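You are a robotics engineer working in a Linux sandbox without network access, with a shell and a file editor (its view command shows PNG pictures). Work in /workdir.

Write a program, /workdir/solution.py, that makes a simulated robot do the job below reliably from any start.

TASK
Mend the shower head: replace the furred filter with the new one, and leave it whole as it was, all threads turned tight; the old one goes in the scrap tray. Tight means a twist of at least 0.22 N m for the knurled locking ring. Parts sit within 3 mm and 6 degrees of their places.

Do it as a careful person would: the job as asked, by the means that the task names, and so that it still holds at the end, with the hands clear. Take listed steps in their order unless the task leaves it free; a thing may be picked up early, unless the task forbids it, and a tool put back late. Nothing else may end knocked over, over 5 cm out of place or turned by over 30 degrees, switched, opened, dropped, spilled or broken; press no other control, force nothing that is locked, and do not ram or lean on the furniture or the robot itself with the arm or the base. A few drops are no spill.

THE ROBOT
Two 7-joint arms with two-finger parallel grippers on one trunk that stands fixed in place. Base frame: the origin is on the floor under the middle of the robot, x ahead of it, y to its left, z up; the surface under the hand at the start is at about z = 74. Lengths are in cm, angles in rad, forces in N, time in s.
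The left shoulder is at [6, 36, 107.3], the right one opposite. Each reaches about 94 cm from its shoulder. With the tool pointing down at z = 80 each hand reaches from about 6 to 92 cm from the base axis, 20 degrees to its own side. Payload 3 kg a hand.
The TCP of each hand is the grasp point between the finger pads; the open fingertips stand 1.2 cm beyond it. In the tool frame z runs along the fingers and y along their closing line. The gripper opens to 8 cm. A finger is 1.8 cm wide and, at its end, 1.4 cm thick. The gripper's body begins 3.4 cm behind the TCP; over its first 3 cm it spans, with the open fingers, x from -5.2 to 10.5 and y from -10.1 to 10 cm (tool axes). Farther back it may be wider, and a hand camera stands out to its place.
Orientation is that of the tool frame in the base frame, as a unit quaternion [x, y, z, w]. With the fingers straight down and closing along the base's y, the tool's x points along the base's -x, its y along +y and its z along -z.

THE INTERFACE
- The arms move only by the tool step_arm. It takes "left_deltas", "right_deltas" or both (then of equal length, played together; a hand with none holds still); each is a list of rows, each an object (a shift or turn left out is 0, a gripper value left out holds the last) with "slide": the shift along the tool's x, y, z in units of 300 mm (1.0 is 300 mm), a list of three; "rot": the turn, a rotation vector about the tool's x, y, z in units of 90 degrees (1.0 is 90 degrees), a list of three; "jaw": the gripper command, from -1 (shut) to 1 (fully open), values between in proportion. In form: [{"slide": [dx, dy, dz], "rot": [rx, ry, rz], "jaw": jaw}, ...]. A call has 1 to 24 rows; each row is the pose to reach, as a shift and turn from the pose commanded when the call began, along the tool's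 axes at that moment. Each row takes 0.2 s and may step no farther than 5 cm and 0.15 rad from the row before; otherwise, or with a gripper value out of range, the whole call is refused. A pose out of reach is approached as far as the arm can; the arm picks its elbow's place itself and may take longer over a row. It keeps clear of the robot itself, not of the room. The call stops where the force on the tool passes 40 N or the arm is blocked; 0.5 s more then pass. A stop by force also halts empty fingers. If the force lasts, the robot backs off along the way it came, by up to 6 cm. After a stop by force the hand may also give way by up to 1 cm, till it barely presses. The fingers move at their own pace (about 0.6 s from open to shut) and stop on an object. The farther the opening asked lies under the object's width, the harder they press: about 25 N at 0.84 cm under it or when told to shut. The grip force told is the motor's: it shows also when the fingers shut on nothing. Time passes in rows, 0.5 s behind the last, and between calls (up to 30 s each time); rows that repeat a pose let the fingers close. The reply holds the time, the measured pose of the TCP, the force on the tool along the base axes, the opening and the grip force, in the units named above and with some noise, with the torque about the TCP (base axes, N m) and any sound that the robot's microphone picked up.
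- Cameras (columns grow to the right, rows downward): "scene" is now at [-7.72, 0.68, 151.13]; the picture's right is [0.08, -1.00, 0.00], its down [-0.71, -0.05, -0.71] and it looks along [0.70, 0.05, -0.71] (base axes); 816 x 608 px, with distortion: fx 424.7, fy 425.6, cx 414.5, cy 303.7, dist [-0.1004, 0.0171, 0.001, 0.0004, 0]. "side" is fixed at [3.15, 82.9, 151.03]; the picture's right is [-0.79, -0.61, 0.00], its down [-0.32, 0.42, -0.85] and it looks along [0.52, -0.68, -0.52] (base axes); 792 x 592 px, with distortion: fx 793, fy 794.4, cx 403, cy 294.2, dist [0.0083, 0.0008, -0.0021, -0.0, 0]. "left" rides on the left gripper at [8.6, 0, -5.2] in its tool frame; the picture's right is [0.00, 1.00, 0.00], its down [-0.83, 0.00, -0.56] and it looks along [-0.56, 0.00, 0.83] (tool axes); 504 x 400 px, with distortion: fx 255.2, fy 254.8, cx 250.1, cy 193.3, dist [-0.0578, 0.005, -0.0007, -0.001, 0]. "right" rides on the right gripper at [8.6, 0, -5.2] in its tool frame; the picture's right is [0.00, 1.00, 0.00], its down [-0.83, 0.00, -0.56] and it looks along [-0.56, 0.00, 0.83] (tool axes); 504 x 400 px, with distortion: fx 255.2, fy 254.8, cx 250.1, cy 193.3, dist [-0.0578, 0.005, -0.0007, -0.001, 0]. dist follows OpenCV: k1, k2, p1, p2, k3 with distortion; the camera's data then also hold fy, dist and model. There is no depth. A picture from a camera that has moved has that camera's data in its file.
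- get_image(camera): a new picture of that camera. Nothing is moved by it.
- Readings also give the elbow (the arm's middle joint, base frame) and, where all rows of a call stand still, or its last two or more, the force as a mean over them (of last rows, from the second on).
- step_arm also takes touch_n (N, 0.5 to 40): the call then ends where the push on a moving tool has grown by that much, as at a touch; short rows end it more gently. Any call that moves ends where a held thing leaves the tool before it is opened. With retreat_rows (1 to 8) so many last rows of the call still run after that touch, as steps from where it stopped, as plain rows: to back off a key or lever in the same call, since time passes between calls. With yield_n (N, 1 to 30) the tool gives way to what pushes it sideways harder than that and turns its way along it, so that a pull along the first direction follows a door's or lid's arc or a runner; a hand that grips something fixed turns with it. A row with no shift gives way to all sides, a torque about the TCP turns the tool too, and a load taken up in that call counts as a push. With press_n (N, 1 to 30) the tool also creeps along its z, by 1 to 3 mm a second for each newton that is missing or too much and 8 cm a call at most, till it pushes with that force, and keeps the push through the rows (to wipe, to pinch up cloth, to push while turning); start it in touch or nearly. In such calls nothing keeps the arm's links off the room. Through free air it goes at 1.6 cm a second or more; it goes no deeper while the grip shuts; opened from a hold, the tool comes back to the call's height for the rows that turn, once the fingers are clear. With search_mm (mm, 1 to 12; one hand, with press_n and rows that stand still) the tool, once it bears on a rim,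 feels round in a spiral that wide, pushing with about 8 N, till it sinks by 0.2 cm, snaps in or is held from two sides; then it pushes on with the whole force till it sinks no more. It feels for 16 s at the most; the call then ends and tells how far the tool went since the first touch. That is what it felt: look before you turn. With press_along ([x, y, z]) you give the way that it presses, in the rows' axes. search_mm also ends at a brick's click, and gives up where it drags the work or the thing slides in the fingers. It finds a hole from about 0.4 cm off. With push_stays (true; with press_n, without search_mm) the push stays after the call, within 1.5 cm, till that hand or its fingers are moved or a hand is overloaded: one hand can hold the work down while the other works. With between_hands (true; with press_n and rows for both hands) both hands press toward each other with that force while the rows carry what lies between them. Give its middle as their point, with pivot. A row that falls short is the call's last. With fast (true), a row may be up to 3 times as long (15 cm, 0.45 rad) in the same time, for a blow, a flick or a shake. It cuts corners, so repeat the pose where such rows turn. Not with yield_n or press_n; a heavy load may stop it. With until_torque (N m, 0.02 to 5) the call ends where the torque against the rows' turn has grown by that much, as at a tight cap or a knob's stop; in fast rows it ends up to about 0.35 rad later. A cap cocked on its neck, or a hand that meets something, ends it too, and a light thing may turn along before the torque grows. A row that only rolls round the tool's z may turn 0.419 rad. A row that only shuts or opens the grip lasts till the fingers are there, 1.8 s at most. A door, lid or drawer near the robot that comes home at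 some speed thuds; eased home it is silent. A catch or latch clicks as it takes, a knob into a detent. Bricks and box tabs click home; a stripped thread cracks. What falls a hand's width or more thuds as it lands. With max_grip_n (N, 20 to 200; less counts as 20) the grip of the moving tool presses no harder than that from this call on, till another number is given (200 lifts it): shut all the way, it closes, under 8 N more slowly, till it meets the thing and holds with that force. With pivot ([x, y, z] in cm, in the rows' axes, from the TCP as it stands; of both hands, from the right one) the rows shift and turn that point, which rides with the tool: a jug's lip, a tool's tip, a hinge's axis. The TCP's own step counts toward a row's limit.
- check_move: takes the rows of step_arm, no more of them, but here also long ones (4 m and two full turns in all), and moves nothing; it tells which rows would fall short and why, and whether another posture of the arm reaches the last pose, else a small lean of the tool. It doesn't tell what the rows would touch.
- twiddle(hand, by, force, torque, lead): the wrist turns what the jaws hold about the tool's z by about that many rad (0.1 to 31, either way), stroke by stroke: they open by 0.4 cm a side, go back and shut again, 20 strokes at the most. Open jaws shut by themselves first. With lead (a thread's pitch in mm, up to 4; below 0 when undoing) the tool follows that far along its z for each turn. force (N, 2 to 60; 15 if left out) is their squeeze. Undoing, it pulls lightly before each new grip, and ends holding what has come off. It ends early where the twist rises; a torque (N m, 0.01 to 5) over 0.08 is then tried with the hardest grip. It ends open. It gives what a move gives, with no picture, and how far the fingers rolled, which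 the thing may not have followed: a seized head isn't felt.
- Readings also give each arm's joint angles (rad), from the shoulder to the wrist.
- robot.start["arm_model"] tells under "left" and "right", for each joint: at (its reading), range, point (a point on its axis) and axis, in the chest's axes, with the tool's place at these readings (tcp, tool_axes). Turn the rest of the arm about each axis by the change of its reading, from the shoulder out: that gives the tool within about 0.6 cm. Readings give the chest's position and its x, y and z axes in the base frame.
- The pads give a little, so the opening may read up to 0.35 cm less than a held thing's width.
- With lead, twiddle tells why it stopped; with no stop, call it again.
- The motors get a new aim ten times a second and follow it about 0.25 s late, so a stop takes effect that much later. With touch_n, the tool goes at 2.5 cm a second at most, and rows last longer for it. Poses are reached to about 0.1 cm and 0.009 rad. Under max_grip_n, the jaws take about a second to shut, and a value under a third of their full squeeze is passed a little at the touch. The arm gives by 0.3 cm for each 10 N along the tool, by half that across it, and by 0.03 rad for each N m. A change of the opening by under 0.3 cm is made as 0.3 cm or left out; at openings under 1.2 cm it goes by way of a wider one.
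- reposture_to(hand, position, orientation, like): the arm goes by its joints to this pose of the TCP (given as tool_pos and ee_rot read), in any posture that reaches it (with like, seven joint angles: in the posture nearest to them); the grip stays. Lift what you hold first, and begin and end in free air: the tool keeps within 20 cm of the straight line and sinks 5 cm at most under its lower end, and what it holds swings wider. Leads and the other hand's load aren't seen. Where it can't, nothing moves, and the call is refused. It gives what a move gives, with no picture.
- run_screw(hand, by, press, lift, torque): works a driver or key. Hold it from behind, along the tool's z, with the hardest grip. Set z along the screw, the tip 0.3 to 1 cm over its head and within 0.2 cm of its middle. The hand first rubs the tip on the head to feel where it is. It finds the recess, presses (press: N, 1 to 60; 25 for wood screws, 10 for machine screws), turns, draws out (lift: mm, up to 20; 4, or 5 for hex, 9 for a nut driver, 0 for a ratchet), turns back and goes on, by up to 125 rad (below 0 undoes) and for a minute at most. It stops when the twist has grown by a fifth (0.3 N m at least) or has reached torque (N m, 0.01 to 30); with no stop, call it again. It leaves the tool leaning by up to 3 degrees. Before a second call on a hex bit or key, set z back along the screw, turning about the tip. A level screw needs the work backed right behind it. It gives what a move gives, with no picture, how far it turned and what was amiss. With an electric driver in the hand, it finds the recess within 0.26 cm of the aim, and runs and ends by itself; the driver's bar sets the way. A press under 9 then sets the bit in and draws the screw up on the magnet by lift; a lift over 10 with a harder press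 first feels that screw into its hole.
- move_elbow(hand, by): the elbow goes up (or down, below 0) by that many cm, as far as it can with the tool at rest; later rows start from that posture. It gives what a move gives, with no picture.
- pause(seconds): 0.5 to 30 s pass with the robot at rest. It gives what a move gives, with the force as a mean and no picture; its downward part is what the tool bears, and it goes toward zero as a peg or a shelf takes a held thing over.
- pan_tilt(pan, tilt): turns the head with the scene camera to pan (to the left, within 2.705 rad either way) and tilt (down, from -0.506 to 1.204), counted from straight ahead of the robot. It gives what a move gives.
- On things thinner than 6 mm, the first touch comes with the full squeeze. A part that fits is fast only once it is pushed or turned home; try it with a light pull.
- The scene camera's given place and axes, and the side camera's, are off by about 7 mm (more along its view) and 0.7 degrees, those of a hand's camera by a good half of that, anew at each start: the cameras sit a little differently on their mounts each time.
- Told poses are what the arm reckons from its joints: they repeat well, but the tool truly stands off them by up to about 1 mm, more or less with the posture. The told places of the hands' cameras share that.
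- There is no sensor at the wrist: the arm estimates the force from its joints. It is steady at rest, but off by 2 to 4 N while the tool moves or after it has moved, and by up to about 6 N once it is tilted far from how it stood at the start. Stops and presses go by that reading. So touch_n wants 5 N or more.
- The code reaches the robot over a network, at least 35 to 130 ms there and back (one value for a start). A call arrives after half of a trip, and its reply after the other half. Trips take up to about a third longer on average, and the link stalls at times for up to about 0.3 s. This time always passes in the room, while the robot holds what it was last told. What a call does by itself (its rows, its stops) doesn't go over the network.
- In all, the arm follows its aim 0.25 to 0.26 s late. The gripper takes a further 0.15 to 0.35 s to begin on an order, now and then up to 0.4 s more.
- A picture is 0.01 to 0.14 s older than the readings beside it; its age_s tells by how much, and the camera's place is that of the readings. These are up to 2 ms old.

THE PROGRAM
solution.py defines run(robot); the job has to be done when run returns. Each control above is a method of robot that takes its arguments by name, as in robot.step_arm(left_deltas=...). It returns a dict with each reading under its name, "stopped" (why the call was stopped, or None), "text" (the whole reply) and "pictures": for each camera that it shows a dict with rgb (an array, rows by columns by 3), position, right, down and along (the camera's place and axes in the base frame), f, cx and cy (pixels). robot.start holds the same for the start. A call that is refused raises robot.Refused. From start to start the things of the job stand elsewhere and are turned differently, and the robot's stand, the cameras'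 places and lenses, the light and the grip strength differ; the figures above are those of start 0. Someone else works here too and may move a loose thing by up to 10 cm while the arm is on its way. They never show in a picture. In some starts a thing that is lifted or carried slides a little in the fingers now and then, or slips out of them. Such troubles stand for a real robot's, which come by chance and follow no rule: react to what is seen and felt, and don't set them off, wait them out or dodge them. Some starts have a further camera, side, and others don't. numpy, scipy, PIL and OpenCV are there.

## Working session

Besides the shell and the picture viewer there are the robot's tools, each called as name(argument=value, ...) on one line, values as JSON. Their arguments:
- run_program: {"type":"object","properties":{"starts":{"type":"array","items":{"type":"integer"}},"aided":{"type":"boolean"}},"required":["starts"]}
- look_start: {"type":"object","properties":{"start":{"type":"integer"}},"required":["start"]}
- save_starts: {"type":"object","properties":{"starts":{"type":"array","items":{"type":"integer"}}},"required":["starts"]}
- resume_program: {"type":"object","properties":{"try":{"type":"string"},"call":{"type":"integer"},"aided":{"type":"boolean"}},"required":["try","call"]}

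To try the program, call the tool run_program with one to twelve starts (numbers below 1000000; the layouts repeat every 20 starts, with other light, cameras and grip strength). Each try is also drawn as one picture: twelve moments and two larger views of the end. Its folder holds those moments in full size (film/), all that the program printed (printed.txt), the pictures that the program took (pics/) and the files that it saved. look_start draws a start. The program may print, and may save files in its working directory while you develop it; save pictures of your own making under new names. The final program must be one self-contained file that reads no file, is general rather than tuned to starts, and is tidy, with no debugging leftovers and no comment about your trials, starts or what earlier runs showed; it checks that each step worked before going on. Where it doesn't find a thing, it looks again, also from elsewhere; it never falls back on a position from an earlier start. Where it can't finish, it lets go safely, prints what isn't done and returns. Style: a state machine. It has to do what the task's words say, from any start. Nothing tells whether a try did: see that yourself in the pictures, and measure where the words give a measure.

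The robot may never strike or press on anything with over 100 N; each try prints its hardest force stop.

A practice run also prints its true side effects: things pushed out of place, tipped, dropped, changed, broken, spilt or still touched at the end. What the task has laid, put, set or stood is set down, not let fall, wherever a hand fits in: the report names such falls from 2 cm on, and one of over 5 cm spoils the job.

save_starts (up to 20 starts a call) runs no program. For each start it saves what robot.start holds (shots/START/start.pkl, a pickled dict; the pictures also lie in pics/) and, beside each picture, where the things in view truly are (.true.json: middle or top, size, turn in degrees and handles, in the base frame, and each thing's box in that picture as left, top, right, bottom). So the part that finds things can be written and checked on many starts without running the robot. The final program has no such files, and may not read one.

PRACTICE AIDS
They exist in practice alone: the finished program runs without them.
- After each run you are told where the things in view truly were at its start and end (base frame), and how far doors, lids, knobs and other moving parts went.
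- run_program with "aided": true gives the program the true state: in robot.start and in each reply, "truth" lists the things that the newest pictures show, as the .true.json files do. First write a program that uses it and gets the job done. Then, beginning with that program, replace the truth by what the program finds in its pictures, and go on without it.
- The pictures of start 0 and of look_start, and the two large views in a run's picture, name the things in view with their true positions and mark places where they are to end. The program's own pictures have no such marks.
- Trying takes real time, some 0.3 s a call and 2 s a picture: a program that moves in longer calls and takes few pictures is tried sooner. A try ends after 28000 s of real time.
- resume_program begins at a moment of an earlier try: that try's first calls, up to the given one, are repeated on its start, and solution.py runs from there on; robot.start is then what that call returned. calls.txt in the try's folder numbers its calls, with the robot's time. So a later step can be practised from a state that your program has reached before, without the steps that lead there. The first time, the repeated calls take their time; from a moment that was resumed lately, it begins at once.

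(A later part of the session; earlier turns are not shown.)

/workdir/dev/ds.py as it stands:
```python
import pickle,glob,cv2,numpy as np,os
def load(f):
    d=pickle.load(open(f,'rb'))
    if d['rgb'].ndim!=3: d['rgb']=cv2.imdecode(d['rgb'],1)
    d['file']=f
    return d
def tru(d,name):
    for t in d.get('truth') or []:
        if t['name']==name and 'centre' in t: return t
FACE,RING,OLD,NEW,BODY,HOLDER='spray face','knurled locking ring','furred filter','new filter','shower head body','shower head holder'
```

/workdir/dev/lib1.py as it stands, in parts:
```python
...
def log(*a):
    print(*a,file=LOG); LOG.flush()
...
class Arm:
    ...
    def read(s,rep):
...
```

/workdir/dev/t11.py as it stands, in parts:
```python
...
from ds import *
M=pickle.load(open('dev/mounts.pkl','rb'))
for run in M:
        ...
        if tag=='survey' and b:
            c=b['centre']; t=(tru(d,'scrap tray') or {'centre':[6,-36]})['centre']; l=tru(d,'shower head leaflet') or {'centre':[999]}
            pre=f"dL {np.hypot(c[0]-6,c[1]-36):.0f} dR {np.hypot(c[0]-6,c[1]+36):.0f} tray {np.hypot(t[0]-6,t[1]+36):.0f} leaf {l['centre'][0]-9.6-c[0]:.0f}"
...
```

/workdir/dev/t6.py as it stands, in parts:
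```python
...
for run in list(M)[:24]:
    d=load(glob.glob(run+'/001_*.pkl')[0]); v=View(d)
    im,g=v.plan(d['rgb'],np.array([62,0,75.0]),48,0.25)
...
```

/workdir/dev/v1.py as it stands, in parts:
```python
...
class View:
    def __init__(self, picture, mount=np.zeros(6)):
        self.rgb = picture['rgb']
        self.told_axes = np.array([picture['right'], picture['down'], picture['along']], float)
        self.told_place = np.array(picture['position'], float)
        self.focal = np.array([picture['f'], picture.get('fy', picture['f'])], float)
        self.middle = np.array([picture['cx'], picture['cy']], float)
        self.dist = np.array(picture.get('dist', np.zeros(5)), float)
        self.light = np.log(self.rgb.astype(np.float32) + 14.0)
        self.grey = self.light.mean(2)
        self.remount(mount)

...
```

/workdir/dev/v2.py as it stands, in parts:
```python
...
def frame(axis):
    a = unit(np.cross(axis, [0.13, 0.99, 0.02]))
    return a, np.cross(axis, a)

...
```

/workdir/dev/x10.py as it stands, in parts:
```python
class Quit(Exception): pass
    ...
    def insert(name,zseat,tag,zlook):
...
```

```bash
mkdir -p /workdir/src; cd /workdir; cat > src/a_vision.py <<'EOF'
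"""Mend the shower head: swap its furred filter for the new one.

The scene camera finds the holder and the trays. The hand cameras are calibrated on the nozzles
of the spray face and then find every part by fitting its outline to the edges in their pictures.
A state machine takes the head apart and builds it up again. Each state looks first and hands over
to the next only when it sees its part in place, so a part that was moved, slid or fell is simply
found and taken again.

Lengths are in cm, angles in rad, places in the base frame.
"""
from collections import Counter, namedtuple
from enum import Enum

import cv2
import numpy as np
from scipy.ndimage import map_coordinates, maximum_filter
from scipy.optimize import least_squares
from scipy.spatial.transform import Rotation

UP = np.array([0.0, 0.0, 1.0])
TABLE = 74.0
BODY_TOP = TABLE + 8.0          # the body's rim, on which filter and face stand
SEAL_TOP = BODY_TOP + 0.6
HEAD_TOP = BODY_TOP + 3.4
TRAVEL = TABLE + 16.0           # hand height at which a carried part clears the head
REACH = 79.5                    # from a shoulder, with the fingers down

LEAD = 0.2 / (2 * np.pi)        # the ring's rise for each rad
THREAD = 19.2                   # its turn from the thread's mouth to tight
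RING_TIGHT = BODY_TOP - 0.1     # height of its middle when tight
STROKE = (-1.7, 0.85)           # the wrist's yaw at both ends of a stroke
TIGHT_TORQUE = 0.45             # N m; twice what is asked, since the torque is an estimate
GRIP, HARD_GRIP = 30, 60        # N

GOOD_FIT = 0.36                 # agreement of an outline with a picture's edges
GOOD_NOZZLES = 0.45
GOOD_PLATE = 0.45
LEVEL = np.radians(6)
SETTLES = np.radians(18)        # a part let go with less lean than this drops square

Pose = namedtuple('Pose', 'centre axis score')


class Trouble(Exception):
    """A step did not work out; its state may try again."""


# ---------------------------------------------------------------------------------- geometry

def rot(vector):
    return Rotation.from_rotvec(vector).as_matrix()


def unit(vector):
    return vector / (np.linalg.norm(vector, axis=-1, keepdims=True) + 1e-12)


def at(point, z):
    return np.array([point[0], point[1], z], float)


def apart(a, b):
    """Distance in plan."""
    return np.linalg.norm(np.asarray(a)[..., :2] - np.asarray(b)[..., :2], axis=-1)


def lean(axis):
    return np.arccos(np.clip(axis[..., 2], -1, 1))


def hand(yaw=0.0, pitch=0.0):
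    """Tool axes with the fingers down; a positive pitch raises the camera's side."""
    return rot(yaw * UP) @ rot([0, pitch, 0]) @ np.diag([-1.0, 1.0, -1.0])


def circle(axis, count):
    """Unit vectors round an axis."""
    first = unit(np.cross(axis, [0.13, 0.99, 0.02]))
    angles = np.linspace(0, 2 * np.pi, count, endpoint=False)[:, None]
    return np.cos(angles) * first + np.sin(angles) * np.cross(axis, first)


def level_grid(centre, reach, step):
    """Points on the level plane through centre; rows run along x, columns along y."""
    ticks = np.arange(-round(reach / step), round(reach / step) + 1) * step
    return np.stack(np.meshgrid(ticks, ticks, [0.0], indexing='ij'), -1)[:, :, 0] + centre


def blur(image, sigma):
    return cv2.GaussianBlur(image, (0, 0), sigma)


def peaks(scores, size, count):
    """Indices of the highest local maxima."""
    found = np.argwhere(scores == maximum_filter(scores, size))
    return [tuple(index) for index in found[np.argsort(-scores[tuple(found.T)])[:count]]]


# ---------------------------------------------------------------------------------- pictures

class View:
    """A picture with its camera. mount is the camera's error: a turn and a shift in its own axes."""

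    def __init__(self, picture, mount=np.zeros(6)):
        self.told_axes = np.array([picture['right'], picture['down'], picture['along']], float)
        self.told_place = np.array(picture['position'], float)
        self.focal = np.array([picture['f'], picture.get('fy', picture['f'])], float)
        self.middle = np.array([picture['cx'], picture['cy']], float)
        self.distortion = np.array(picture.get('dist', np.zeros(5)), float)
        self.remount(mount)
        self.light = np.log(picture['rgb'].astype(np.float32) + 14.0)
        self.grey = self.light.mean(2)
        self.sharp = self.edge_field()
        self.soft = blur(self.sharp, 1.0)

    def remount(self, mount):
        self.axes = rot(mount[:3]) @ self.told_axes
        self.place = self.told_place + mount[3:] @ self.told_axes

    def edge_field(self):
        """Each pixel's edge direction as a double-angle vector, of length 1 on a clear edge."""
        smooth = blur(self.light, 0.8)
        gx, gy = (cv2.Sobel(smooth, cv2.CV_32F, *order) / 8 for order in ((1, 0), (0, 1)))
        xx, yy, xy = (gx * gx).mean(2), (gy * gy).mean(2), (gx * gy).mean(2)
        power = xx + yy
        grain = 4 * np.median(power) + 0.008 ** 2
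        crest = power / (cv2.dilate(power, np.ones((3, 3), np.uint8)) + 1e-9)
        return np.dstack([xx - yy, 2 * xy]) * (crest / (power + grain))[..., None]

    def project(self, points):
        local = (points - self.place) @ self.axes.T
        depth = np.maximum(local[..., 2], 0.5)
        x, y = np.clip(local[..., 0] / depth, -1.6, 1.6), np.clip(local[..., 1] / depth, -1.6, 1.6)
        k1, k2, p1, p2, k3 = self.distortion
        r2 = x * x + y * y
        gain = 1 + r2 * (k1 + r2 * (k2 + r2 * k3))
        u = x * gain + 2 * p1 * x * y + p2 * (r2 + 2 * x * x)
        v = y * gain + p1 * (r2 + 2 * y * y) + 2 * p2 * x * y
        return np.stack([u, v], -1) * self.focal + self.middle

    @staticmethod
    def pick(image, pixels):
        rows = pixels.reshape(-1, pixels.shape[-2], 2).astype(np.float32)
        return cv2.remap(image, rows, None, cv2.INTER_LINEAR).reshape(pixels.shape[:-1] + image.shape[2:])

    def sample(self, image, points):
        return self.pick(image, self.project(points))

    def colour(self, points):
        """Log colour at the points, counted from the picture's usual colour, which is the table's."""
        return self.sample(self.light, points) - np.median(self.light[::4, ::4], (0, 1))

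    def agreement(self, field, points, tangents, weights):
        """How well the picture's edges run along the tangents, for each set of points."""
        pixels = self.project(points)
        along = unit(self.project(points + 0.02 * tangents) - pixels)
        u, v = along[..., 0], along[..., 1]
        seen = self.pick(field, pixels)
        return (seen[..., 0] * (v * v - u * u) - 2 * seen[..., 1] * u * v) @ weights / weights.sum()


# ---------------------------------------------------------------------------------- holder and trays

Plate = namedtuple('Plate', 'name size floor rim tint')
HOLDER = Plate('holder', (12.0, 10.0), TABLE + 1.8, TABLE + 1.8, (-3.0, 0.0, 3.0))
SPARES = Plate('spares tray', (16.0, 14.0), TABLE + 0.4, TABLE + 1.2, (-3.0, 0.0, 3.0))
SCRAP = Plate('scrap tray', (15.0, 13.0), TABLE + 0.4, TABLE + 2.5, (2.0, -2.0, 0.0))


class Footprint:
    """Where a plate lies."""

    def __init__(self, plate, centre, yaw):
        self.plate, self.centre, self.yaw = plate, centre, yaw

    def outside(self, points):
        """How far the points lie outside the plate's outline; below 0 within it."""
        local = (points - self.centre) @ rot(self.yaw * UP)
        return (np.abs(local[..., :2]) - np.array(self.plate.size) / 2).max(-1)


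def bare_table(colour):
    """Mask of what has the table's hue and about its brightness."""
    colour = blur(colour, 1.5)
    grey = colour.mean(2)
    return (np.abs(colour - grey[..., None]).max(2) < 0.08) & (np.abs(grey) < 0.45)


def find_plate(view, plate, near, reach):
    """Match a rectangle of the plate's colour with table round it. The leaflet behind the work
    shows such shapes too, so the nearer of two alike wins."""
    step, half = 0.25, 52
    grid = level_grid(at(near, (TABLE + plate.rim) / 2), reach + half * step, step)
    colour = view.colour(grid)
    tinted = np.clip(colour @ np.float32(plate.tint) - 0.3, 0, 1).astype(np.float32)
    bare = bare_table(colour).astype(np.float32)
    places = grid[half:-half, half:-half]
    best = (-np.inf, 0.0, None)
    for yaw in np.radians(np.arange(0, 180, 4)):
        outside = Footprint(plate, np.zeros(3), yaw).outside(level_grid(np.zeros(3), half * step, step))
        within, border = (outside < 0) & (outside > -3), (outside > 0.3) & (outside < 2)
        scores = sum(cv2.matchTemplate(image, np.float32(mask / mask.sum()), cv2.TM_CCORR)
                     for image, mask in ((tinted, within), (bare, border))) - 1
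        ranks = scores - 0.01 * places[..., 0]
        index = np.unravel_index(ranks.argmax(), ranks.shape)
        if ranks[index] > best[0]:
            best = (ranks[index], scores[index], Footprint(plate, at(places[index], TABLE), yaw))
    return best[2] if best[1] > GOOD_PLATE else None


# ---------------------------------------------------------------------------------- nozzles

Nozzles = namedtuple('Nozzles', 'score centre turn pixels good')


def nozzle_pattern(turn):
    return np.array([[radius * np.cos(angle), radius * np.sin(angle), 0.0]
                     for radius, count in ((0.5, 6), (1.1, 12), (1.72, 18))
                     for angle in turn + np.arange(count) * 2 * np.pi / count])


def find_nozzles(view, near, reach, scales=(0.9, 0.94, 0.97, 1.0, 1.03, 1.06, 1.1)):
    """Match the pattern of dark nozzles on a level spray face, then centre on each of them."""
    step, half = 0.04, 50
    grid = level_grid(near, reach + 2.2, step)
    plan = view.sample(view.grey, grid)
    dark = blur(plan, 0.2 / step) - blur(plan, 0.07 / step)
    spots = np.tanh(dark / 0.12)
    ticks = np.arange(-half, half + 1) * step
    matches = []
    for scale in scales:
        for turn in np.radians(np.arange(0, 60, 4)):
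            pattern = nozzle_pattern(turn) * scale
            gx, gy = (np.exp(-(ticks[:, None] - pattern[:, i]) ** 2 / (2 * 0.09 ** 2)) for i in (0, 1))
            dots = (gx @ gy.T).astype(np.float32)
            scores = cv2.matchTemplate(spots, dots - blur(dots, 0.18 / step), cv2.TM_CCORR_NORMED)
            _, score, _, (column, row) = cv2.minMaxLoc(scores)
            matches.append((score, row, column, turn, scale))
    score, row, column, turn, scale = max(matches)
    centre = grid[row + half, column + half]
    expected = (nozzle_pattern(turn) * scale + centre - grid[0, 0])[:, :2] / step
    window = level_grid(np.zeros(3), 4, 1).reshape(-1, 3)[:, :2]
    found = expected
    for _ in range(8):
        patch = map_coordinates(dark, (found[:, None] + window).transpose(2, 0, 1), order=1, mode='nearest')
        weights = np.maximum(patch, 0) ** 2 * np.exp(-(window ** 2).sum(1) / 18)
        found = found + weights @ window / (weights.sum(1, keepdims=True) + 1e-9)
    strength = map_coordinates(dark, found.T, order=1, mode='nearest')
    good = (strength > 0.4 * np.median(strength)) & (apart(found, expected) * step < 0.2)
    points = np.c_[found * step, np.zeros(len(found))] + grid[0, 0]
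    return Nozzles(score, centre, turn, view.project(points), good)


def solve_mount(sightings):
    """The camera's mount error and the middle of the face's top, from (view, nozzles) pairs."""
    first = sightings[0][1]

    def errors(unknown):
        mount, top, spin, tip = unknown[:6], unknown[6:9], unknown[9], unknown[10:]
        rows = [(top[2:] - first.centre[2]) / 0.03, mount[:3] / 0.007, mount[3:] / 0.5, tip / 0.02]
        for view, nozzles in sightings:
            view.remount(mount)
            turn = first.turn + round((nozzles.turn - first.turn) / (np.pi / 3)) * np.pi / 3
            points = nozzle_pattern(turn + spin) @ rot([*tip, 0]).T + top
            rows.append((view.project(points) - nozzles.pixels)[nozzles.good].ravel() / 2)
        return np.concatenate(rows)

    solved = least_squares(errors, np.r_[np.zeros(6), first.centre, np.zeros(3)],
                           x_scale=np.repeat([0.01, 0.3, 0.3, 0.01], 3))
    if np.sqrt(np.mean(solved.fun ** 2)) > 1.0:
        raise Trouble('the views of the nozzles do not agree')
    return solved.x[:6], solved.x[6:9]


# ---------------------------------------------------------------------------------- round parts

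class Solid:
    """A body of revolution about its middle: its sections as (radius, height) polygons, the rims
    (radius, height, weight) that show as edges, and its wall (radius, low, high, weight)."""
    CELL = 0.04

    def __init__(self, sections, rims, wall):
        self.sections, self.rims, self.wall = sections, rims, wall
        filled = np.zeros((400, 100), np.uint8)
        for section in sections:
            cv2.fillPoly(filled, [np.int32(np.round(np.array(section) / self.CELL + [0, 200]))], 1)
        self.filled = cv2.erode(filled, np.ones((3, 3), np.uint8))

    def joined(self, other, height):
        """This solid, partly hidden by another on its axis."""
        shifted = [np.array(section) + [0, height] for section in other.sections]
        return Solid(self.sections + shifted, self.rims, self.wall)

    def edges(self, eye, axis, spacing):
        """Points, tangents and weights of the edges that show from eye, counted from the middle."""
        lines = []
        for radius, height, weight in self.rims:
            out = circle(axis, int(2 * np.pi * radius / spacing))
            lines.append((radius * out + height * axis, np.cross(axis, out), np.full(len(out), weight)))
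        radius, low, high, weight = self.wall
        across = eye - (eye @ axis) * axis
        sine = radius / max(np.linalg.norm(across), 1e-6)
        heights = np.arange(low + spacing / 2, high, spacing)[:, None]
        for side in (-1, 1) if sine < 0.8 else ():
            out = sine * unit(across) + side * np.sqrt(1 - sine ** 2) * np.cross(axis, unit(across))
            lines.append((radius * out + heights * axis, axis + 0 * heights, np.full(len(heights), weight)))
        points, tangents, weights = map(np.concatenate, zip(*lines))
        rays = unit(eye - points)
        paths = points[:, None] + rays[:, None] * np.arange(0.15, 7, 0.15)[:, None]
        z = paths @ axis
        r = np.sqrt(np.maximum((paths ** 2).sum(-1) - z ** 2, 0))
        cells = np.clip(z / self.CELL + 200.5, 0, 399).astype(int), np.minimum(r / self.CELL + 0.5, 99).astype(int)
        shows = ~self.filled[cells].any(1)
        weights = weights * np.linalg.norm(np.cross(tangents, rays), axis=1)
        return points[shows], tangents[shows], weights[shows]

    def scan(self, view, near, axis, reach, count):
        """The best places of the solid on the level plane round near."""
        grid = level_grid(near, reach, 0.25)
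        scores = np.zeros(grid.shape[:2])
        for i in range(0, len(grid), 25):
            for j in range(0, len(grid), 25):
                tile = grid[i:i + 25, j:j + 25]
                points, tangents, weights = self.edges(view.place - tile.mean((0, 1)), axis, 0.5)
                scores[i:i + 25, j:j + 25] = view.agreement(view.soft, tile[:, :, None] + points, tangents, weights)
        return [Pose(grid[index], axis, scores[index]) for index in peaks(scores, 7, count)]

    def refine(self, views, pose, shifts, turns=()):
        """Improve a pose by ever smaller random mixes of the given shifts and turns. Of three
        views the worst is left out, as the solid may be hidden there."""
        motions = np.array([[*shift, 0, 0, 0] for shift in shifts] + [[0, 0, 0, *turn] for turn in turns])
        centre, axis, _ = pose
        chance = np.random.default_rng(0)
        for narrowing in range(8):
            moves = chance.normal(size=(240, len(motions))) @ motions * 0.66 ** narrowing
            moves[0] = 0
            spins = rot(moves[:, 3:]).transpose(0, 2, 1)
            scores = []
            for view in views:
                points, tangents, weights = self.edges(view.place - centre, axis, 0.25)
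                scores.append(view.agreement(view.soft if narrowing < 2 else view.sharp,
                                             points @ spins + centre + moves[:, None, :3], tangents @ spins, weights))
            scores = np.sort(scores, 0)[-2:].mean(0)
            move = moves[np.argsort(-scores)[:5]].mean(0)
            centre, axis = centre + move[:3], rot(move[3:]) @ axis
        return Pose(centre, axis, scores.max())


SIDEWAYS = 0.15 * np.eye(3)[:2]
ANY_SHIFT = 0.15 * np.eye(3)
ANY_TURN = 0.1 * np.eye(3)

BODY = Solid([[(0, -1.0), (2.44, -1.0), (2.44, 0), (1.82, 0), (1.8, 0.6), (1.53, 0.6), (1.53, 0), (0, 0)]],
             [(2.43, 0, 1.0), (1.84, 0.1, 0.8), (1.8, 0.56, 0.8), (1.53, 0.6, 0.8), (2.46, -0.94, 1.0)],
             (2.45, -0.94, 0, 1.0))
PLAIN_FILTER = Solid([[(0, -1.4), (1.38, -1.4), (1.5, -1.28), (1.5, 1.22), (1.32, 1.4), (0, 1.4)]],
                     [(1.5, 1.22, 1.0), (1.5, -1.28, 1.0)], (1.5, -1.28, 1.22, 1.0))
MESHED_FILTER = Solid(PLAIN_FILTER.sections, PLAIN_FILTER.rims + [(1.19, 1.4, 1.0)], PLAIN_FILTER.wall)
CAP = Solid([[(1.85, -1.7), (2.42, -1.7), (2.42, -1.35), (2.23, -1.35), (2.23, 1.5), (2.03, 1.69), (0, 1.69),
              (0, 1.2), (1.85, 1.2)]],
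            [(2.03, 1.69, 1.0), (2.23, 1.5, 0.7), (2.23, -1.35, 1.0), (2.42, -1.35, 0.5), (2.42, -1.7, 0.5),
             (1.85, -1.7, 1.0)], (2.23, -1.35, 1.5, 1.0))
COLLAR = Solid([[(2.5, -0.85), (2.85, -0.85), (2.85, 0.85), (2.23, 0.85), (2.23, 0.43), (2.5, 0.43)]],
               [(2.23, 0.85, 1.0), (2.85, 0.84, 0.7), (2.83, -0.82, 0.6), (2.5, -0.85, 1.0), (2.22, 0.43, 0.5)],
               (2.86, -0.85, 0.85, 0.7))


class Part:
    """A loose part: its shape alone and on the head, the height of its middle there, how far it
    slides on to get there, and how far over its middle the fingers take it."""

    def __init__(self, name, solid, seated, seat, entry, grip):
        self.name, self.solid, self.seated = name, solid, seated
        self.seat, self.entry, self.grip = seat, entry, grip
        self.width = 2 * solid.wall[0]
        self.radius, self.half = np.abs(solid.sections[0]).max(0)

    def depth(self, axis):
        """From its middle down to its lowest point."""
        return self.half * np.abs(axis[..., 2]) + self.radius * np.sin(lean(axis))


OLD = Part('furred filter', PLAIN_FILTER, PLAIN_FILTER.joined(BODY, -1.4), BODY_TOP + 1.4, 0.6, 0.7)
NEW = Part('new filter', MESHED_FILTER, MESHED_FILTER.joined(BODY, -1.4), BODY_TOP + 1.4, 0.6, 0.7)
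FACE = Part('spray face', CAP, CAP.joined(BODY, -1.7), BODY_TOP + 1.7, 2.8, 1.1)
RING = Part('locking ring', COLLAR, COLLAR.joined(CAP, 1.2).joined(BODY, -0.5), BODY_TOP + 0.5, 3.75, 0.6)


def is_brown(view, pose):
    out = circle(unit(view.place - pose.centre), 24)
    red, _, blue = np.median(view.colour(pose.centre + np.vstack([0.5 * out, 1.1 * out])), 0)
    return red - blue > 0.25


def shows_mesh(view, pose):
    """Whether the filter's end along its axis bears the mesh: a dark disc in a pale rim."""
    out = circle(pose.axis, 36)
    disc, rim = (view.sample(view.grey, pose.centre + 1.4 * pose.axis + radius * out) for radius in (0.95, 1.33))
    return np.median(rim - disc) > 0.1


def flipped(pose):
    return pose._replace(axis=-pose.axis)


def is_upright(view, part, solid, pose):
    """Whether what was fitted as the upright part is that part, and right way up."""
    if pose.score < GOOD_FIT:
        return False
    if part is OLD:
        return is_brown(view, pose)
    if part is NEW:
        return shows_mesh(view, pose) and not is_brown(view, pose)
    if part is FACE:
        return find_nozzles(view, pose.centre + part.half * UP, 0.4, (0.96, 1.0, 1.04)).score > GOOD_NOZZLES
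    return pose.score > solid.refine([view], flipped(pose), SIDEWAYS).score


def fit_upright(view, solid, near, reach):
    """Poses of the upright solid with its middle at near's height, the best first."""
    poses = [solid.refine([view], pose, SIDEWAYS) for pose in solid.scan(view, near, UP, reach, 3)]
    return sorted(poses, key=lambda pose: -pose.score)


def fit_lying(views, part, floor_point):
    """The part's best pose near a point of the surface that it lies on, whichever way up."""
    axes = [UP, -UP] + [np.cos(tilt) * UP + np.sin(tilt) * out
                        for tilt, count in ((20, 6), (45, 12), (68, 16), (90, 24), (112, 16), (135, 12), (160, 6))
                        for tilt in [np.radians(tilt)] for out in circle(UP, count)]
    poses = []
    for view in views:
        rough = [part.solid.scan(view, floor_point + part.depth(axis) * UP, axis, 3.0, 1)[0] for axis in axes]
        for pose in sorted(rough, key=lambda pose: -pose.score)[:5]:
            sight = unit(pose.centre - view.place)
            poses.append(part.solid.refine(views, pose, [*ANY_SHIFT, sight], ANY_TURN))
    best = max(poses, key=lambda pose: pose.score)
    best = max((part.solid.refine(views, pose, ANY_SHIFT, ANY_TURN) for pose in (best, flipped(best))),
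               key=lambda pose: pose.score)
    if part is NEW:
        view, end = max(((view, end) for view in views for end in (best, flipped(best))),
                        key=lambda pair: unit(pair[0].place - best.centre) @ pair[1].axis)
        best = end if shows_mesh(view, end) else flipped(end)
    right_colour = any(is_brown(view, best) for view in views) == (part is OLD)
    return best if best.score > GOOD_FIT and right_colour else None
EOF
cat > dev/u1.py <<'EOF'
import sys,time; sys.path.insert(0,'dev'); sys.path.insert(0,'src')
import ds,glob,pickle,os
from ds import load,tru
import a_vision as A
from a_vision import *
np.set_printoptions(precision=2,suppress=True,linewidth=220)
M=pickle.load(open('dev/mounts.pkl','rb'))
A.GOOD_PLATE=-1
import inspect
src=inspect.getsource(find_plate).replace("return best[2] if best[1] > GOOD_PLATE else None","return best"); exec(src,A.__dict__)
for run in M:
    d=load(glob.glob(run+'/001_*.pkl')[0]); v=View(d); out=[]; t0=time.time()
    T={}
    for f in sorted(glob.glob(run+'/00[1-3]*.pkl')+glob.glob(run+'/*old12.pkl'))[::-1]:
        for t in pickle.load(open(f,'rb'))['truth']:
            if 'centre' in t: T[t['name']]=t
    for P,n in ((HOLDER,'shower head holder'),(SPARES,'spares tray'),(SCRAP,'scrap tray')):
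        r,s,f=A.find_plate(v,P,[60,0],45); t=T.get(n)
        out.append(f"{s:.2f} {(f.centre-t['centre'])[:2]} {(np.degrees(f.yaw)-t['yaw']+90)%180-90:.0f}" if t else f'{s:.2f}')
    print(run[5:],' | '.join(out),round(time.time()-t0,1))
EOF
python3 dev/u1.py
```

```text
010_start2 -0.26 [-56.2  -37.75] 33 | -0.31 [-53.   -64.45] 20 | 0.33 [ 0.   -0.35] -3 0.9
010_start3 0.37 [-1.7 -1.3] 1 | -0.17 [-45.85 -47.6 ] 74 | 0.63 [-2.   -0.75] 1 0.9
011_start4 0.75 [-0.55 -1.5 ] 3 | 0.67 [-0.5  -1.95] 0 | 0.63 [-0.25  0.05] -89 0.9
011_start5 0.00 [-18.7  -44.15] 89 | -0.05 [-26.45  10.85] -4 | 0.54 [ 0.9  -1.05] -88 0.9
011_start6 0.76 [-1.4  0.3] 3 | 0.72 [-1.35  0.35] -1 | 0.64 [-1.75  1.35] -90 0.9
011_start7 0.29 [-2.45  0.65] 2 | -0.21 [-52.4 -47.5] 89 | 0.62 [-3.    0.15] -88 0.9
012_start10 -0.12 [-47.9   28.35] 53 | -0.22 [-43.    3.1] -11 | 0.51 [-1.45  0.4 ] -3 0.9
012_start11 0.34 [-0.2  0.7] 2 | 0.27 [-0.3   0.65] 0 | 0.51 [-0.05 -0.5 ] -86 0.9
012_start12 0.39 [-0.6   0.35] 0 | 0.35 [-0.65  0.35] 0 | 0.64 [-0.9  -0.65] 89 0.9
012_start13 0.36 [0.7  0.15] 3 | 0.57 [0.75 0.3 ] 1 | 0.60 [0.75 1.35] 89 0.9
012_start14 0.60 [0.2  0.35] 2 | 0.49 [-0.1  0.8] 3 | 0.59 [0.15 2.05] -90 0.8
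012_start26 0.38 [-1.4 -0.3] 3 | 0.44 [-1.85 -0.65] -1 | 0.62 [-0.75 -1.65] -90 0.6
012_start8 0.68 [ 1.2 -0.2] 0 | 0.69 [1.7  0.55] 1 | 0.59 [1.35 0.7 ] 89 0.9
012_start9 0.45 [-0.8 -0.7] -1 | -0.24 [-48.     1.55] 40 | 0.53 [-1.3  -2.45] 88 0.7
023_start15 -0.21 [-39.6   38.95] -70 | -0.00 [-29.2  26.8] 75 | 0.47 [-0.65 -0.7 ] 1 0.7
023_start16 0.48 [0.55 0.8 ] -1 | 0.66 [1.  1.6] -2 | 0.59 [ 0.3  -0.65] 89 0.7
023_start17 0.43 [-0.15 -1.5 ] -2 | -0.04 [-26.6  18.2] 55 | 0.59 [-0.4 -3. ] 86 0.7
023_start18 -0.32 [-62.8   32.45] -87 | -0.36 [-54.5    8.45] -78 | -0.37 [-53.2   49.95] 84 0.7
023_start19 -0.15 [-44.5   32.75] -27 | -0.24 [-48.7   2.3] 6 | 0.60 [-1.95  0.4 ] 2 0.8
023_start20 -0.31 [-56.9  -24.45] -7 | -0.37 [-55.6 -59.1] -79 | -0.36 [-65.6  55.8] -5 0.7
023_start21 0.48 [-0.8   0.75] -1 | 0.59 [-0.8   0.55] -2 | 0.69 [-0.95  2.75] 89 0.7
023_start22 -0.34 [-56.2 -31. ] 29 | -0.36 [-53.  -55.2] 44 | -0.37 [-57.   -5.1] 53 0.7
023_start23 0.50 [ 1.3  -1.05] 1 | 0.31 [ 1.15 -0.6 ] 2 | 0.56 [ 1.75 -0.5 ] 89 0.7
023_start24 0.60 [-0.8  0. ] -1 | 0.28 [-0.5  0.3] 0 | 0.62 [-0.25 -1.45] -89 0.7
023_start25 0.48 [-0.7  -0.65] 1 | 0.75 [-0.45 -0.75] 0 | 0.63 [-0.85  0.7 ] 88 0.7
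023_start27 0.33 [-0.2 -0.1] 2 | 0.26 [ 0.1  -0.25] 1 | 0.53 [-0.75 -1.35] -88 0.7
```

```bash
cd /workdir; python3 - <<'EOF'
s=open('src/a_vision.py').read()
s=s.replace('''        """Log colour at the points, counted from the picture's usual colour, which is the table's."""
        return self.sample(self.light, points) - np.median(self.light[::4, ::4], (0, 1))
''','''        """Log colour at the points, counted from the table's colour round them."""
        middle = points.reshape(-1, 3).mean(0)
        table = self.sample(self.light, level_grid(at(middle, TABLE), 25, 1)).reshape(-1, 3)
        return self.sample(self.light, points) - np.median(table[table.any(1)], 0)
''')
s=s.replace('''    grid = level_grid(at(near, (TABLE + plate.rim) / 2), reach + half * step, step)
    colour = view.colour(grid)
    tinted = np.clip(colour @ np.float32(plate.tint) - 0.3, 0, 1).astype(np.float32)
    bare = bare_table(colour).astype(np.float32)
''','''    grid = level_grid(at(near, TABLE), reach + half * step, step)
    foot, top = view.colour(grid), view.colour(grid + (plate.rim - TABLE) * UP)
    tinted = np.float32(np.clip(np.minimum(foot @ plate.tint, top @ plate.tint) - 0.3, 0, 1))
    bare = np.float32(bare_table(foot) | bare_table(top))
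''')
open('src/a_vision.py','w').write(s)
EOF
python3 dev/u1.py
```

```text
010_start2 0.68 [0.8 0. ] 1 | 0.84 [0.75 0.3 ] 0 | 0.83 [ 1.  -0.1] 1 1.2
010_start3 0.65 [-1.45 -1.3 ] 1 | 0.74 [-1.6  -1.85] -2 | 0.75 [-2.   -0.75] 1 1.2
011_start4 0.64 [-0.3  -1.75] -1 | 0.77 [-0.5 -1.7] 0 | 0.84 [ 0.  -1.7] -1 1.2
011_start5 0.65 [0.55 1.1 ] 1 | 0.87 [1.3 2.1] 0 | 0.85 [0.4 0.7] 0 1.1
011_start6 0.66 [-1.4  0.3] -1 | 0.84 [-1.35  0.35] -1 | 0.86 [-1.5  -0.15] -2 1.1
011_start7 0.64 [-2.95  0.65] -2 | 0.77 [-2.4   0.25] 1 | 0.76 [-3.    1.15] 0 0.8
012_start10 0.57 [-7.9 22.6] 81 | 0.70 [-1.75 -0.65] -3 | 0.68 [-1.7   0.65] 1 0.8
012_start11 0.68 [-0.2  0.7] -2 | 0.80 [-0.3   0.65] 0 | 0.79 [-0.3  1. ] -2 0.9
012_start12 0.66 [-0.35  0.35] 0 | 0.80 [-0.4  0.1] 0 | 0.81 [-0.65  0.6 ] 1 0.8
012_start13 0.65 [0.95 0.15] -1 | 0.81 [0.5  0.05] 1 | 0.84 [1.  0.1] 1 0.9
012_start14 0.68 [0.2  0.85] 2 | 0.82 [-0.1   0.55] 3 | 0.76 [0.65 0.8 ] -2 0.8
012_start26 0.63 [-1.15 -0.55] 3 | 0.75 [-1.85 -0.65] -1 | 0.80 [-1.25 -0.15] -2 0.8
012_start8 0.70 [ 1.2 -0.2] 0 | 0.87 [1.45 0.55] 1 | 0.84 [ 1.1 -0.8] 1 0.8
012_start9 0.71 [-0.55 -0.7 ] -1 | 0.86 [-0.5 -0.2] 0 | 0.82 [-1.05 -1.2 ] 0 0.8
023_start15 0.59 [-0.6 -0.3] 2 | 0.77 [-1.2  -0.45] -1 | 0.79 [-0.65 -0.2 ] 1 0.8
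023_start16 0.66 [1.05 0.8 ] -1 | 0.86 [0.75 1.6 ] -2 | 0.81 [0.8 0.6] 1 0.9
023_start17 0.53 [-5.9 30.5] -38 | 0.84 [-0.1 -1.3] -1 | 0.82 [-0.4 -1.5] 2 0.8
023_start18 0.55 [-7.3 25.2] -75 | 0.81 [0.5  0.45] -2 | 0.79 [-0.2  0.7] 0 0.8
023_start19 0.55 [-2.    0.25] 9 | 0.76 [-1.7 -0.2] 2 | 0.74 [-1.95  0.65] -2 0.8
023_start20 0.57 [1.1  0.55] 1 | 0.86 [1.4  0.65] 1 | 0.84 [1.15 0.05] -1 0.8
023_start21 0.57 [-3.55 27.  ] -33 | 0.77 [-0.8   0.05] -2 | 0.74 [-1.45  2.  ] 1 0.8
023_start22 0.66 [-1.2  0.5] -3 | 0.82 [-1.   0.8] 0 | 0.81 [-1.25  0.4 ] 1 0.8
023_start23 0.75 [ 1.55 -1.05] 1 | 0.89 [ 1.15 -0.6 ] 2 | 0.81 [ 2.25 -2.25] 1 0.8
023_start24 0.65 [-0.55  0.  ] -1 | 0.82 [-0.5   0.05] 0 | 0.82 [-1.25  0.3 ] -1 0.8
023_start25 0.69 [-0.45 -0.65] 1 | 0.85 [-0.45 -0.5 ] 0 | 0.84 [-0.6 -0.8] 0 0.8
023_start27 0.67 [ 0.05 -0.1 ] 2 | 0.81 [ 0.1  -0.25] 1 | 0.80 [-0.25 -0.35] 0 0.8
```

```bash
cd /workdir; cat > dev/u2.py <<'EOF'
import sys,time; sys.path.insert(0,'dev'); sys.path.insert(0,'src')
import ds,glob,pickle,os
from ds import load,tru
from a_vision import *
np.set_printoptions(precision=2,suppress=True,linewidth=220)
M=pickle.load(open('dev/mounts.pkl','rb'))
R={}
for run in M:
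  for tag in ('001_survey','head12','new12','old_over'):
    g=glob.glob(run+f'/*{tag}.pkl')
    if not g: continue
    d=load(g[0]); v=View(d,M[run] if d['cam']=='left' else np.zeros(6))
    for P,n in ((HOLDER,'shower head holder'),(SPARES,'spares tray'),(SCRAP,'scrap tray')):
        t=tru(d,n)
        if not t or (tag,P) not in (('head12',HOLDER),('new12',SPARES),('old_over',SCRAP)) and tag!='001_survey': continue
        g=level_grid(at(t['centre'],P.floor),10,0.5); o=Footprint(P,at(t['centre'],74),np.radians(t['yaw'])).outside(g)
        c=np.median(v.colour(g)[(o<-1)&(o>-3)],0); R.setdefault((tag,P.name),[]).append([c.mean(),c[2]-c[0],c[0]-c[1]])
for k,v in R.items(): v=np.array(v); print(k,len(v),'grey,b-r,r-g min',v.min(0),'max',v.max(0))
EOF
python3 dev/u2.py
```

```text
('001_survey', 'holder') 26 grey,b-r,r-g min [-0.5   0.46 -0.32] max [-0.43  0.57 -0.25]
('001_survey', 'spares tray') 24 grey,b-r,r-g min [-0.14  0.38 -0.22] max [-0.08  0.44 -0.21]
('head12', 'holder') 26 grey,b-r,r-g min [-1.15  0.12 -0.31] max [-0.56  0.51 -0.05]
('new12', 'spares tray') 24 grey,b-r,r-g min [-1.5   0.33 -0.25] max [-0.57  0.43 -0.19]
('old_over', 'scrap tray') 24 grey,b-r,r-g min [-1.74 -0.99  0.69] max [-0.71 -0.67  0.89]
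('001_survey', 'scrap tray') 22 grey,b-r,r-g min [-0.51 -0.72  0.55] max [-0.43 -0.57  0.68]
```

```bash
cd /workdir; python3 - <<'EOF'
s=open('src/a_vision.py').read()
a=s.index("def find_plate"); b=s.index("# ---------------------------------------------------------------------------------- nozzles")
s=s[:a]+'''def find_plate(view, plate, near, reach, besides=()):
    """Match a rectangle of the plate's colour. The leaflet behind the work shows such shapes too,
    so the nearer of two alike wins."""
    step, half = 0.25, 52
    grid = level_grid(at(near, TABLE), reach + half * step, step)
    tint = np.minimum(*(view.colour(grid + rise * UP) @ plate.tint for rise in (0, plate.rim - TABLE)))
    tinted = np.float32(np.clip(tint - 0.2, 0, 1))
    for other in besides:
        tinted[other.outside(grid) < 0.5] = 0
    places = grid[half:-half, half:-half]
    best = (-np.inf, 0.0, None)
    for yaw in np.radians(np.arange(0, 180, 4)):
        outside = Footprint(plate, np.zeros(3), yaw).outside(level_grid(np.zeros(3), half * step, step))
        within, border = (outside < 0) & (outside > -3), (outside > 0.3) & (outside < 2)
        scores = cv2.matchTemplate(tinted, np.float32(within / within.sum() - border / border.sum()), cv2.TM_CCORR)
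        ranks = scores - 0.01 * places[..., 0]
        index = np.unravel_index(ranks.argmax(), ranks.shape)
        if ranks[index] > best[0]:
            best = (ranks[index], scores[index], Footprint(plate, at(places[index], TABLE), yaw))
    return best[2] if best[1] > GOOD_PLATE else None


'''+s[b:]
open('src/a_vision.py','w').write(s)
s=open('dev/u1.py').read()
s=s.replace("((HOLDER,'shower head holder'),(SPARES,'spares tray'),(SCRAP,'scrap tray'))","((SPARES,'spares tray'),(HOLDER,'shower head holder'),(SCRAP,'scrap tray'))")
s=s.replace("r,s,f=A.find_plate(v,P,[60,0],45); t=T.get(n)","r,s,f=A.find_plate(v,P,[60,0],45,F); t=T.get(n); F.append(f)").replace("    T={}","    T={}; F=[]")
s=s.replace("    print(run[5:]","""    g=glob.glob(run+'/*old_over.pkl')
    if g:
        d=load(g[0]); v=View(d); t=tru(d,'scrap tray'); r,s,f=A.find_plate(v,SCRAP,t['centre'],12); out.append(f"hand {s:.2f} {(f.centre-t['centre'])[:2]} {(np.degrees(f.yaw)-t['yaw']+90)%180-90:.0f}")
    print(run[5:]""")
open('dev/u1.py','w').write(s)
EOF
python3 dev/u1.py
```

```text
010_start2 0.88 [1.  0.3] 0 | 0.74 [1.3 0. ] 1 | 0.90 [ 1.  -0.1] 1 | hand 0.85 [-0.25 -0.75] 1 1.0
010_start3 0.79 [-1.85 -1.85] -2 | 0.70 [-1.2 -1.3] 1 | 0.78 [-2.25 -0.5 ] 1 | hand 0.92 [ 0.   -0.25] 1 1.0
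011_start4 0.84 [-0.75 -1.95] 0 | 0.68 [-0.05 -1.75] -1 | 0.86 [ 0.  -1.7] -1 | hand 0.90 [ 0.   -0.25] -1 1.0
011_start5 0.92 [1.3 2.1] 0 | 0.75 [0.8 1.1] 1 | 0.90 [0.65 0.7 ] 0 | hand 0.81 [-0.5  -0.25] 0 0.9
011_start6 0.89 [-1.35  0.35] -1 | 0.70 [-1.15  0.3 ] -1 | 0.91 [-1.5  -0.15] -2 | hand 0.89 [0. 0.] -2 1.0
011_start7 0.81 [-2.65  0.25] 1 | 0.71 [-2.2   0.65] 2 | 0.80 [-3.    1.15] 0 | hand 0.87 [0.25 0.  ] 0 0.8
012_start10 0.75 [-2.   -0.65] -3 | 0.63 [-1.4   0.35] 1 | 0.74 [-1.95  0.9 ] 1 | hand 0.94 [ 0.   -0.25] 1 0.7
012_start11 0.87 [-0.3   0.65] 0 | 0.74 [0.05 0.7 ] 2 | 0.85 [-0.3  1. ] -2 | hand 0.82 [ 0.25 -0.25] -2 0.7
012_start12 0.85 [-0.4  0.1] 0 | 0.73 [-0.1   0.35] 0 | 0.86 [-0.65  0.6 ] 1 | hand 0.85 [-0.25  0.25] 1 0.7
012_start13 0.85 [0.5  0.05] 1 | 0.69 [ 0.95 -0.1 ] -1 | 0.88 [0.75 0.1 ] 1 | hand 0.91 [ 0.5  -0.25] 1 0.7
012_start14 0.85 [-0.1   0.55] 3 | 0.73 [0.7  0.85] 2 | 0.84 [0.65 0.8 ] 2 | hand 0.90 [0.   0.25] -2 0.7
012_start26 0.81 [-1.85 -0.65] -1 | 0.66 [-1.15 -0.3 ] -1 | 0.84 [-1.5  -0.15] -2 | hand 0.92 [-0.5  -0.25] -2 0.7
012_start8 0.94 [1.45 0.55] 1 | 0.75 [ 1.2 -0.2] 0 | 0.93 [ 1.1 -0.8] 1 | hand 0.87 [ 0.   -0.25] 1 0.7
012_start9 0.90 [-0.5 -0.2] 0 | 0.75 [-0.55 -0.7 ] -1 | 0.91 [-0.8 -1.2] 0 | hand 0.90 [-0.75 -0.5 ] 0 0.6
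023_start15 0.83 [-1.2  -0.45] -1 | 0.65 [-0.6  -0.55] 2 | 0.83 [-0.65  0.05] 1 | hand 0.81 [-0.75  0.  ] 1 0.6
023_start16 0.91 [1.  1.6] -2 | 0.71 [1.05 0.8 ] -1 | 0.89 [0.8 0.6] 1 | hand 0.87 [-0.25 -0.75] 1 0.6
023_start17 0.88 [-0.1 -1.3] -1 | 0.66 [ 0.1  -1.25] -2 | 0.88 [-0.4 -1.5] -2 | hand 0.90 [-0.25 -0.25] 2 0.7
023_start18 0.86 [0.5  0.45] -2 | 0.07 [-62.8 -46.8] -67 | 0.84 [-0.2  0.7] 0 | hand 0.75 [-0.5  0.5] 0 0.9
023_start19 0.81 [-1.7 -0.2] 2 | 0.60 [-1.5   0.25] -3 | 0.79 [-2.2   0.65] -2 | hand 0.90 [-0.5   0.25] -2 0.8
023_start20 0.90 [1.4  0.65] 1 | 0.68 [1.35 0.55] 1 | 0.89 [1.15 0.05] -1 | hand 0.77 [0.5 0. ] -1 0.7
023_start21 0.81 [-0.8   0.05] -2 | 0.63 [-0.55  0.75] -1 | 0.77 [-1.45  1.75] 1 | hand 0.72 [-0.5  0. ] 1 0.6
023_start22 0.86 [-0.75  0.8 ] 0 | 0.73 [-0.7  0.5] 1 | 0.87 [-1.25  0.4 ] 1 | hand 0.79 [-0.25 -0.25] 1 0.6
023_start23 0.94 [ 1.15 -0.35] 2 | 0.80 [ 1.55 -1.05] 1 | 0.97 [ 2.25 -2.25] 1 0.5
023_start24 0.87 [-0.5   0.05] 0 | 0.69 [-0.55  0.  ] -1 | 0.84 [-1.25  0.3 ] -1 | hand 0.89 [0. 0.] -1 0.7
023_start25 0.88 [-0.7  -0.75] 0 | 0.75 [-0.45 -0.65] 1 | 0.88 [-0.6 -0.8] 0 | hand 0.93 [ 0.   -0.25] 0 0.7
023_start27 0.85 [ 0.1  -0.25] 1 | 0.74 [ 0.3 -0.1] 2 | 0.86 [-0.25 -0.35] 0 0.5
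```

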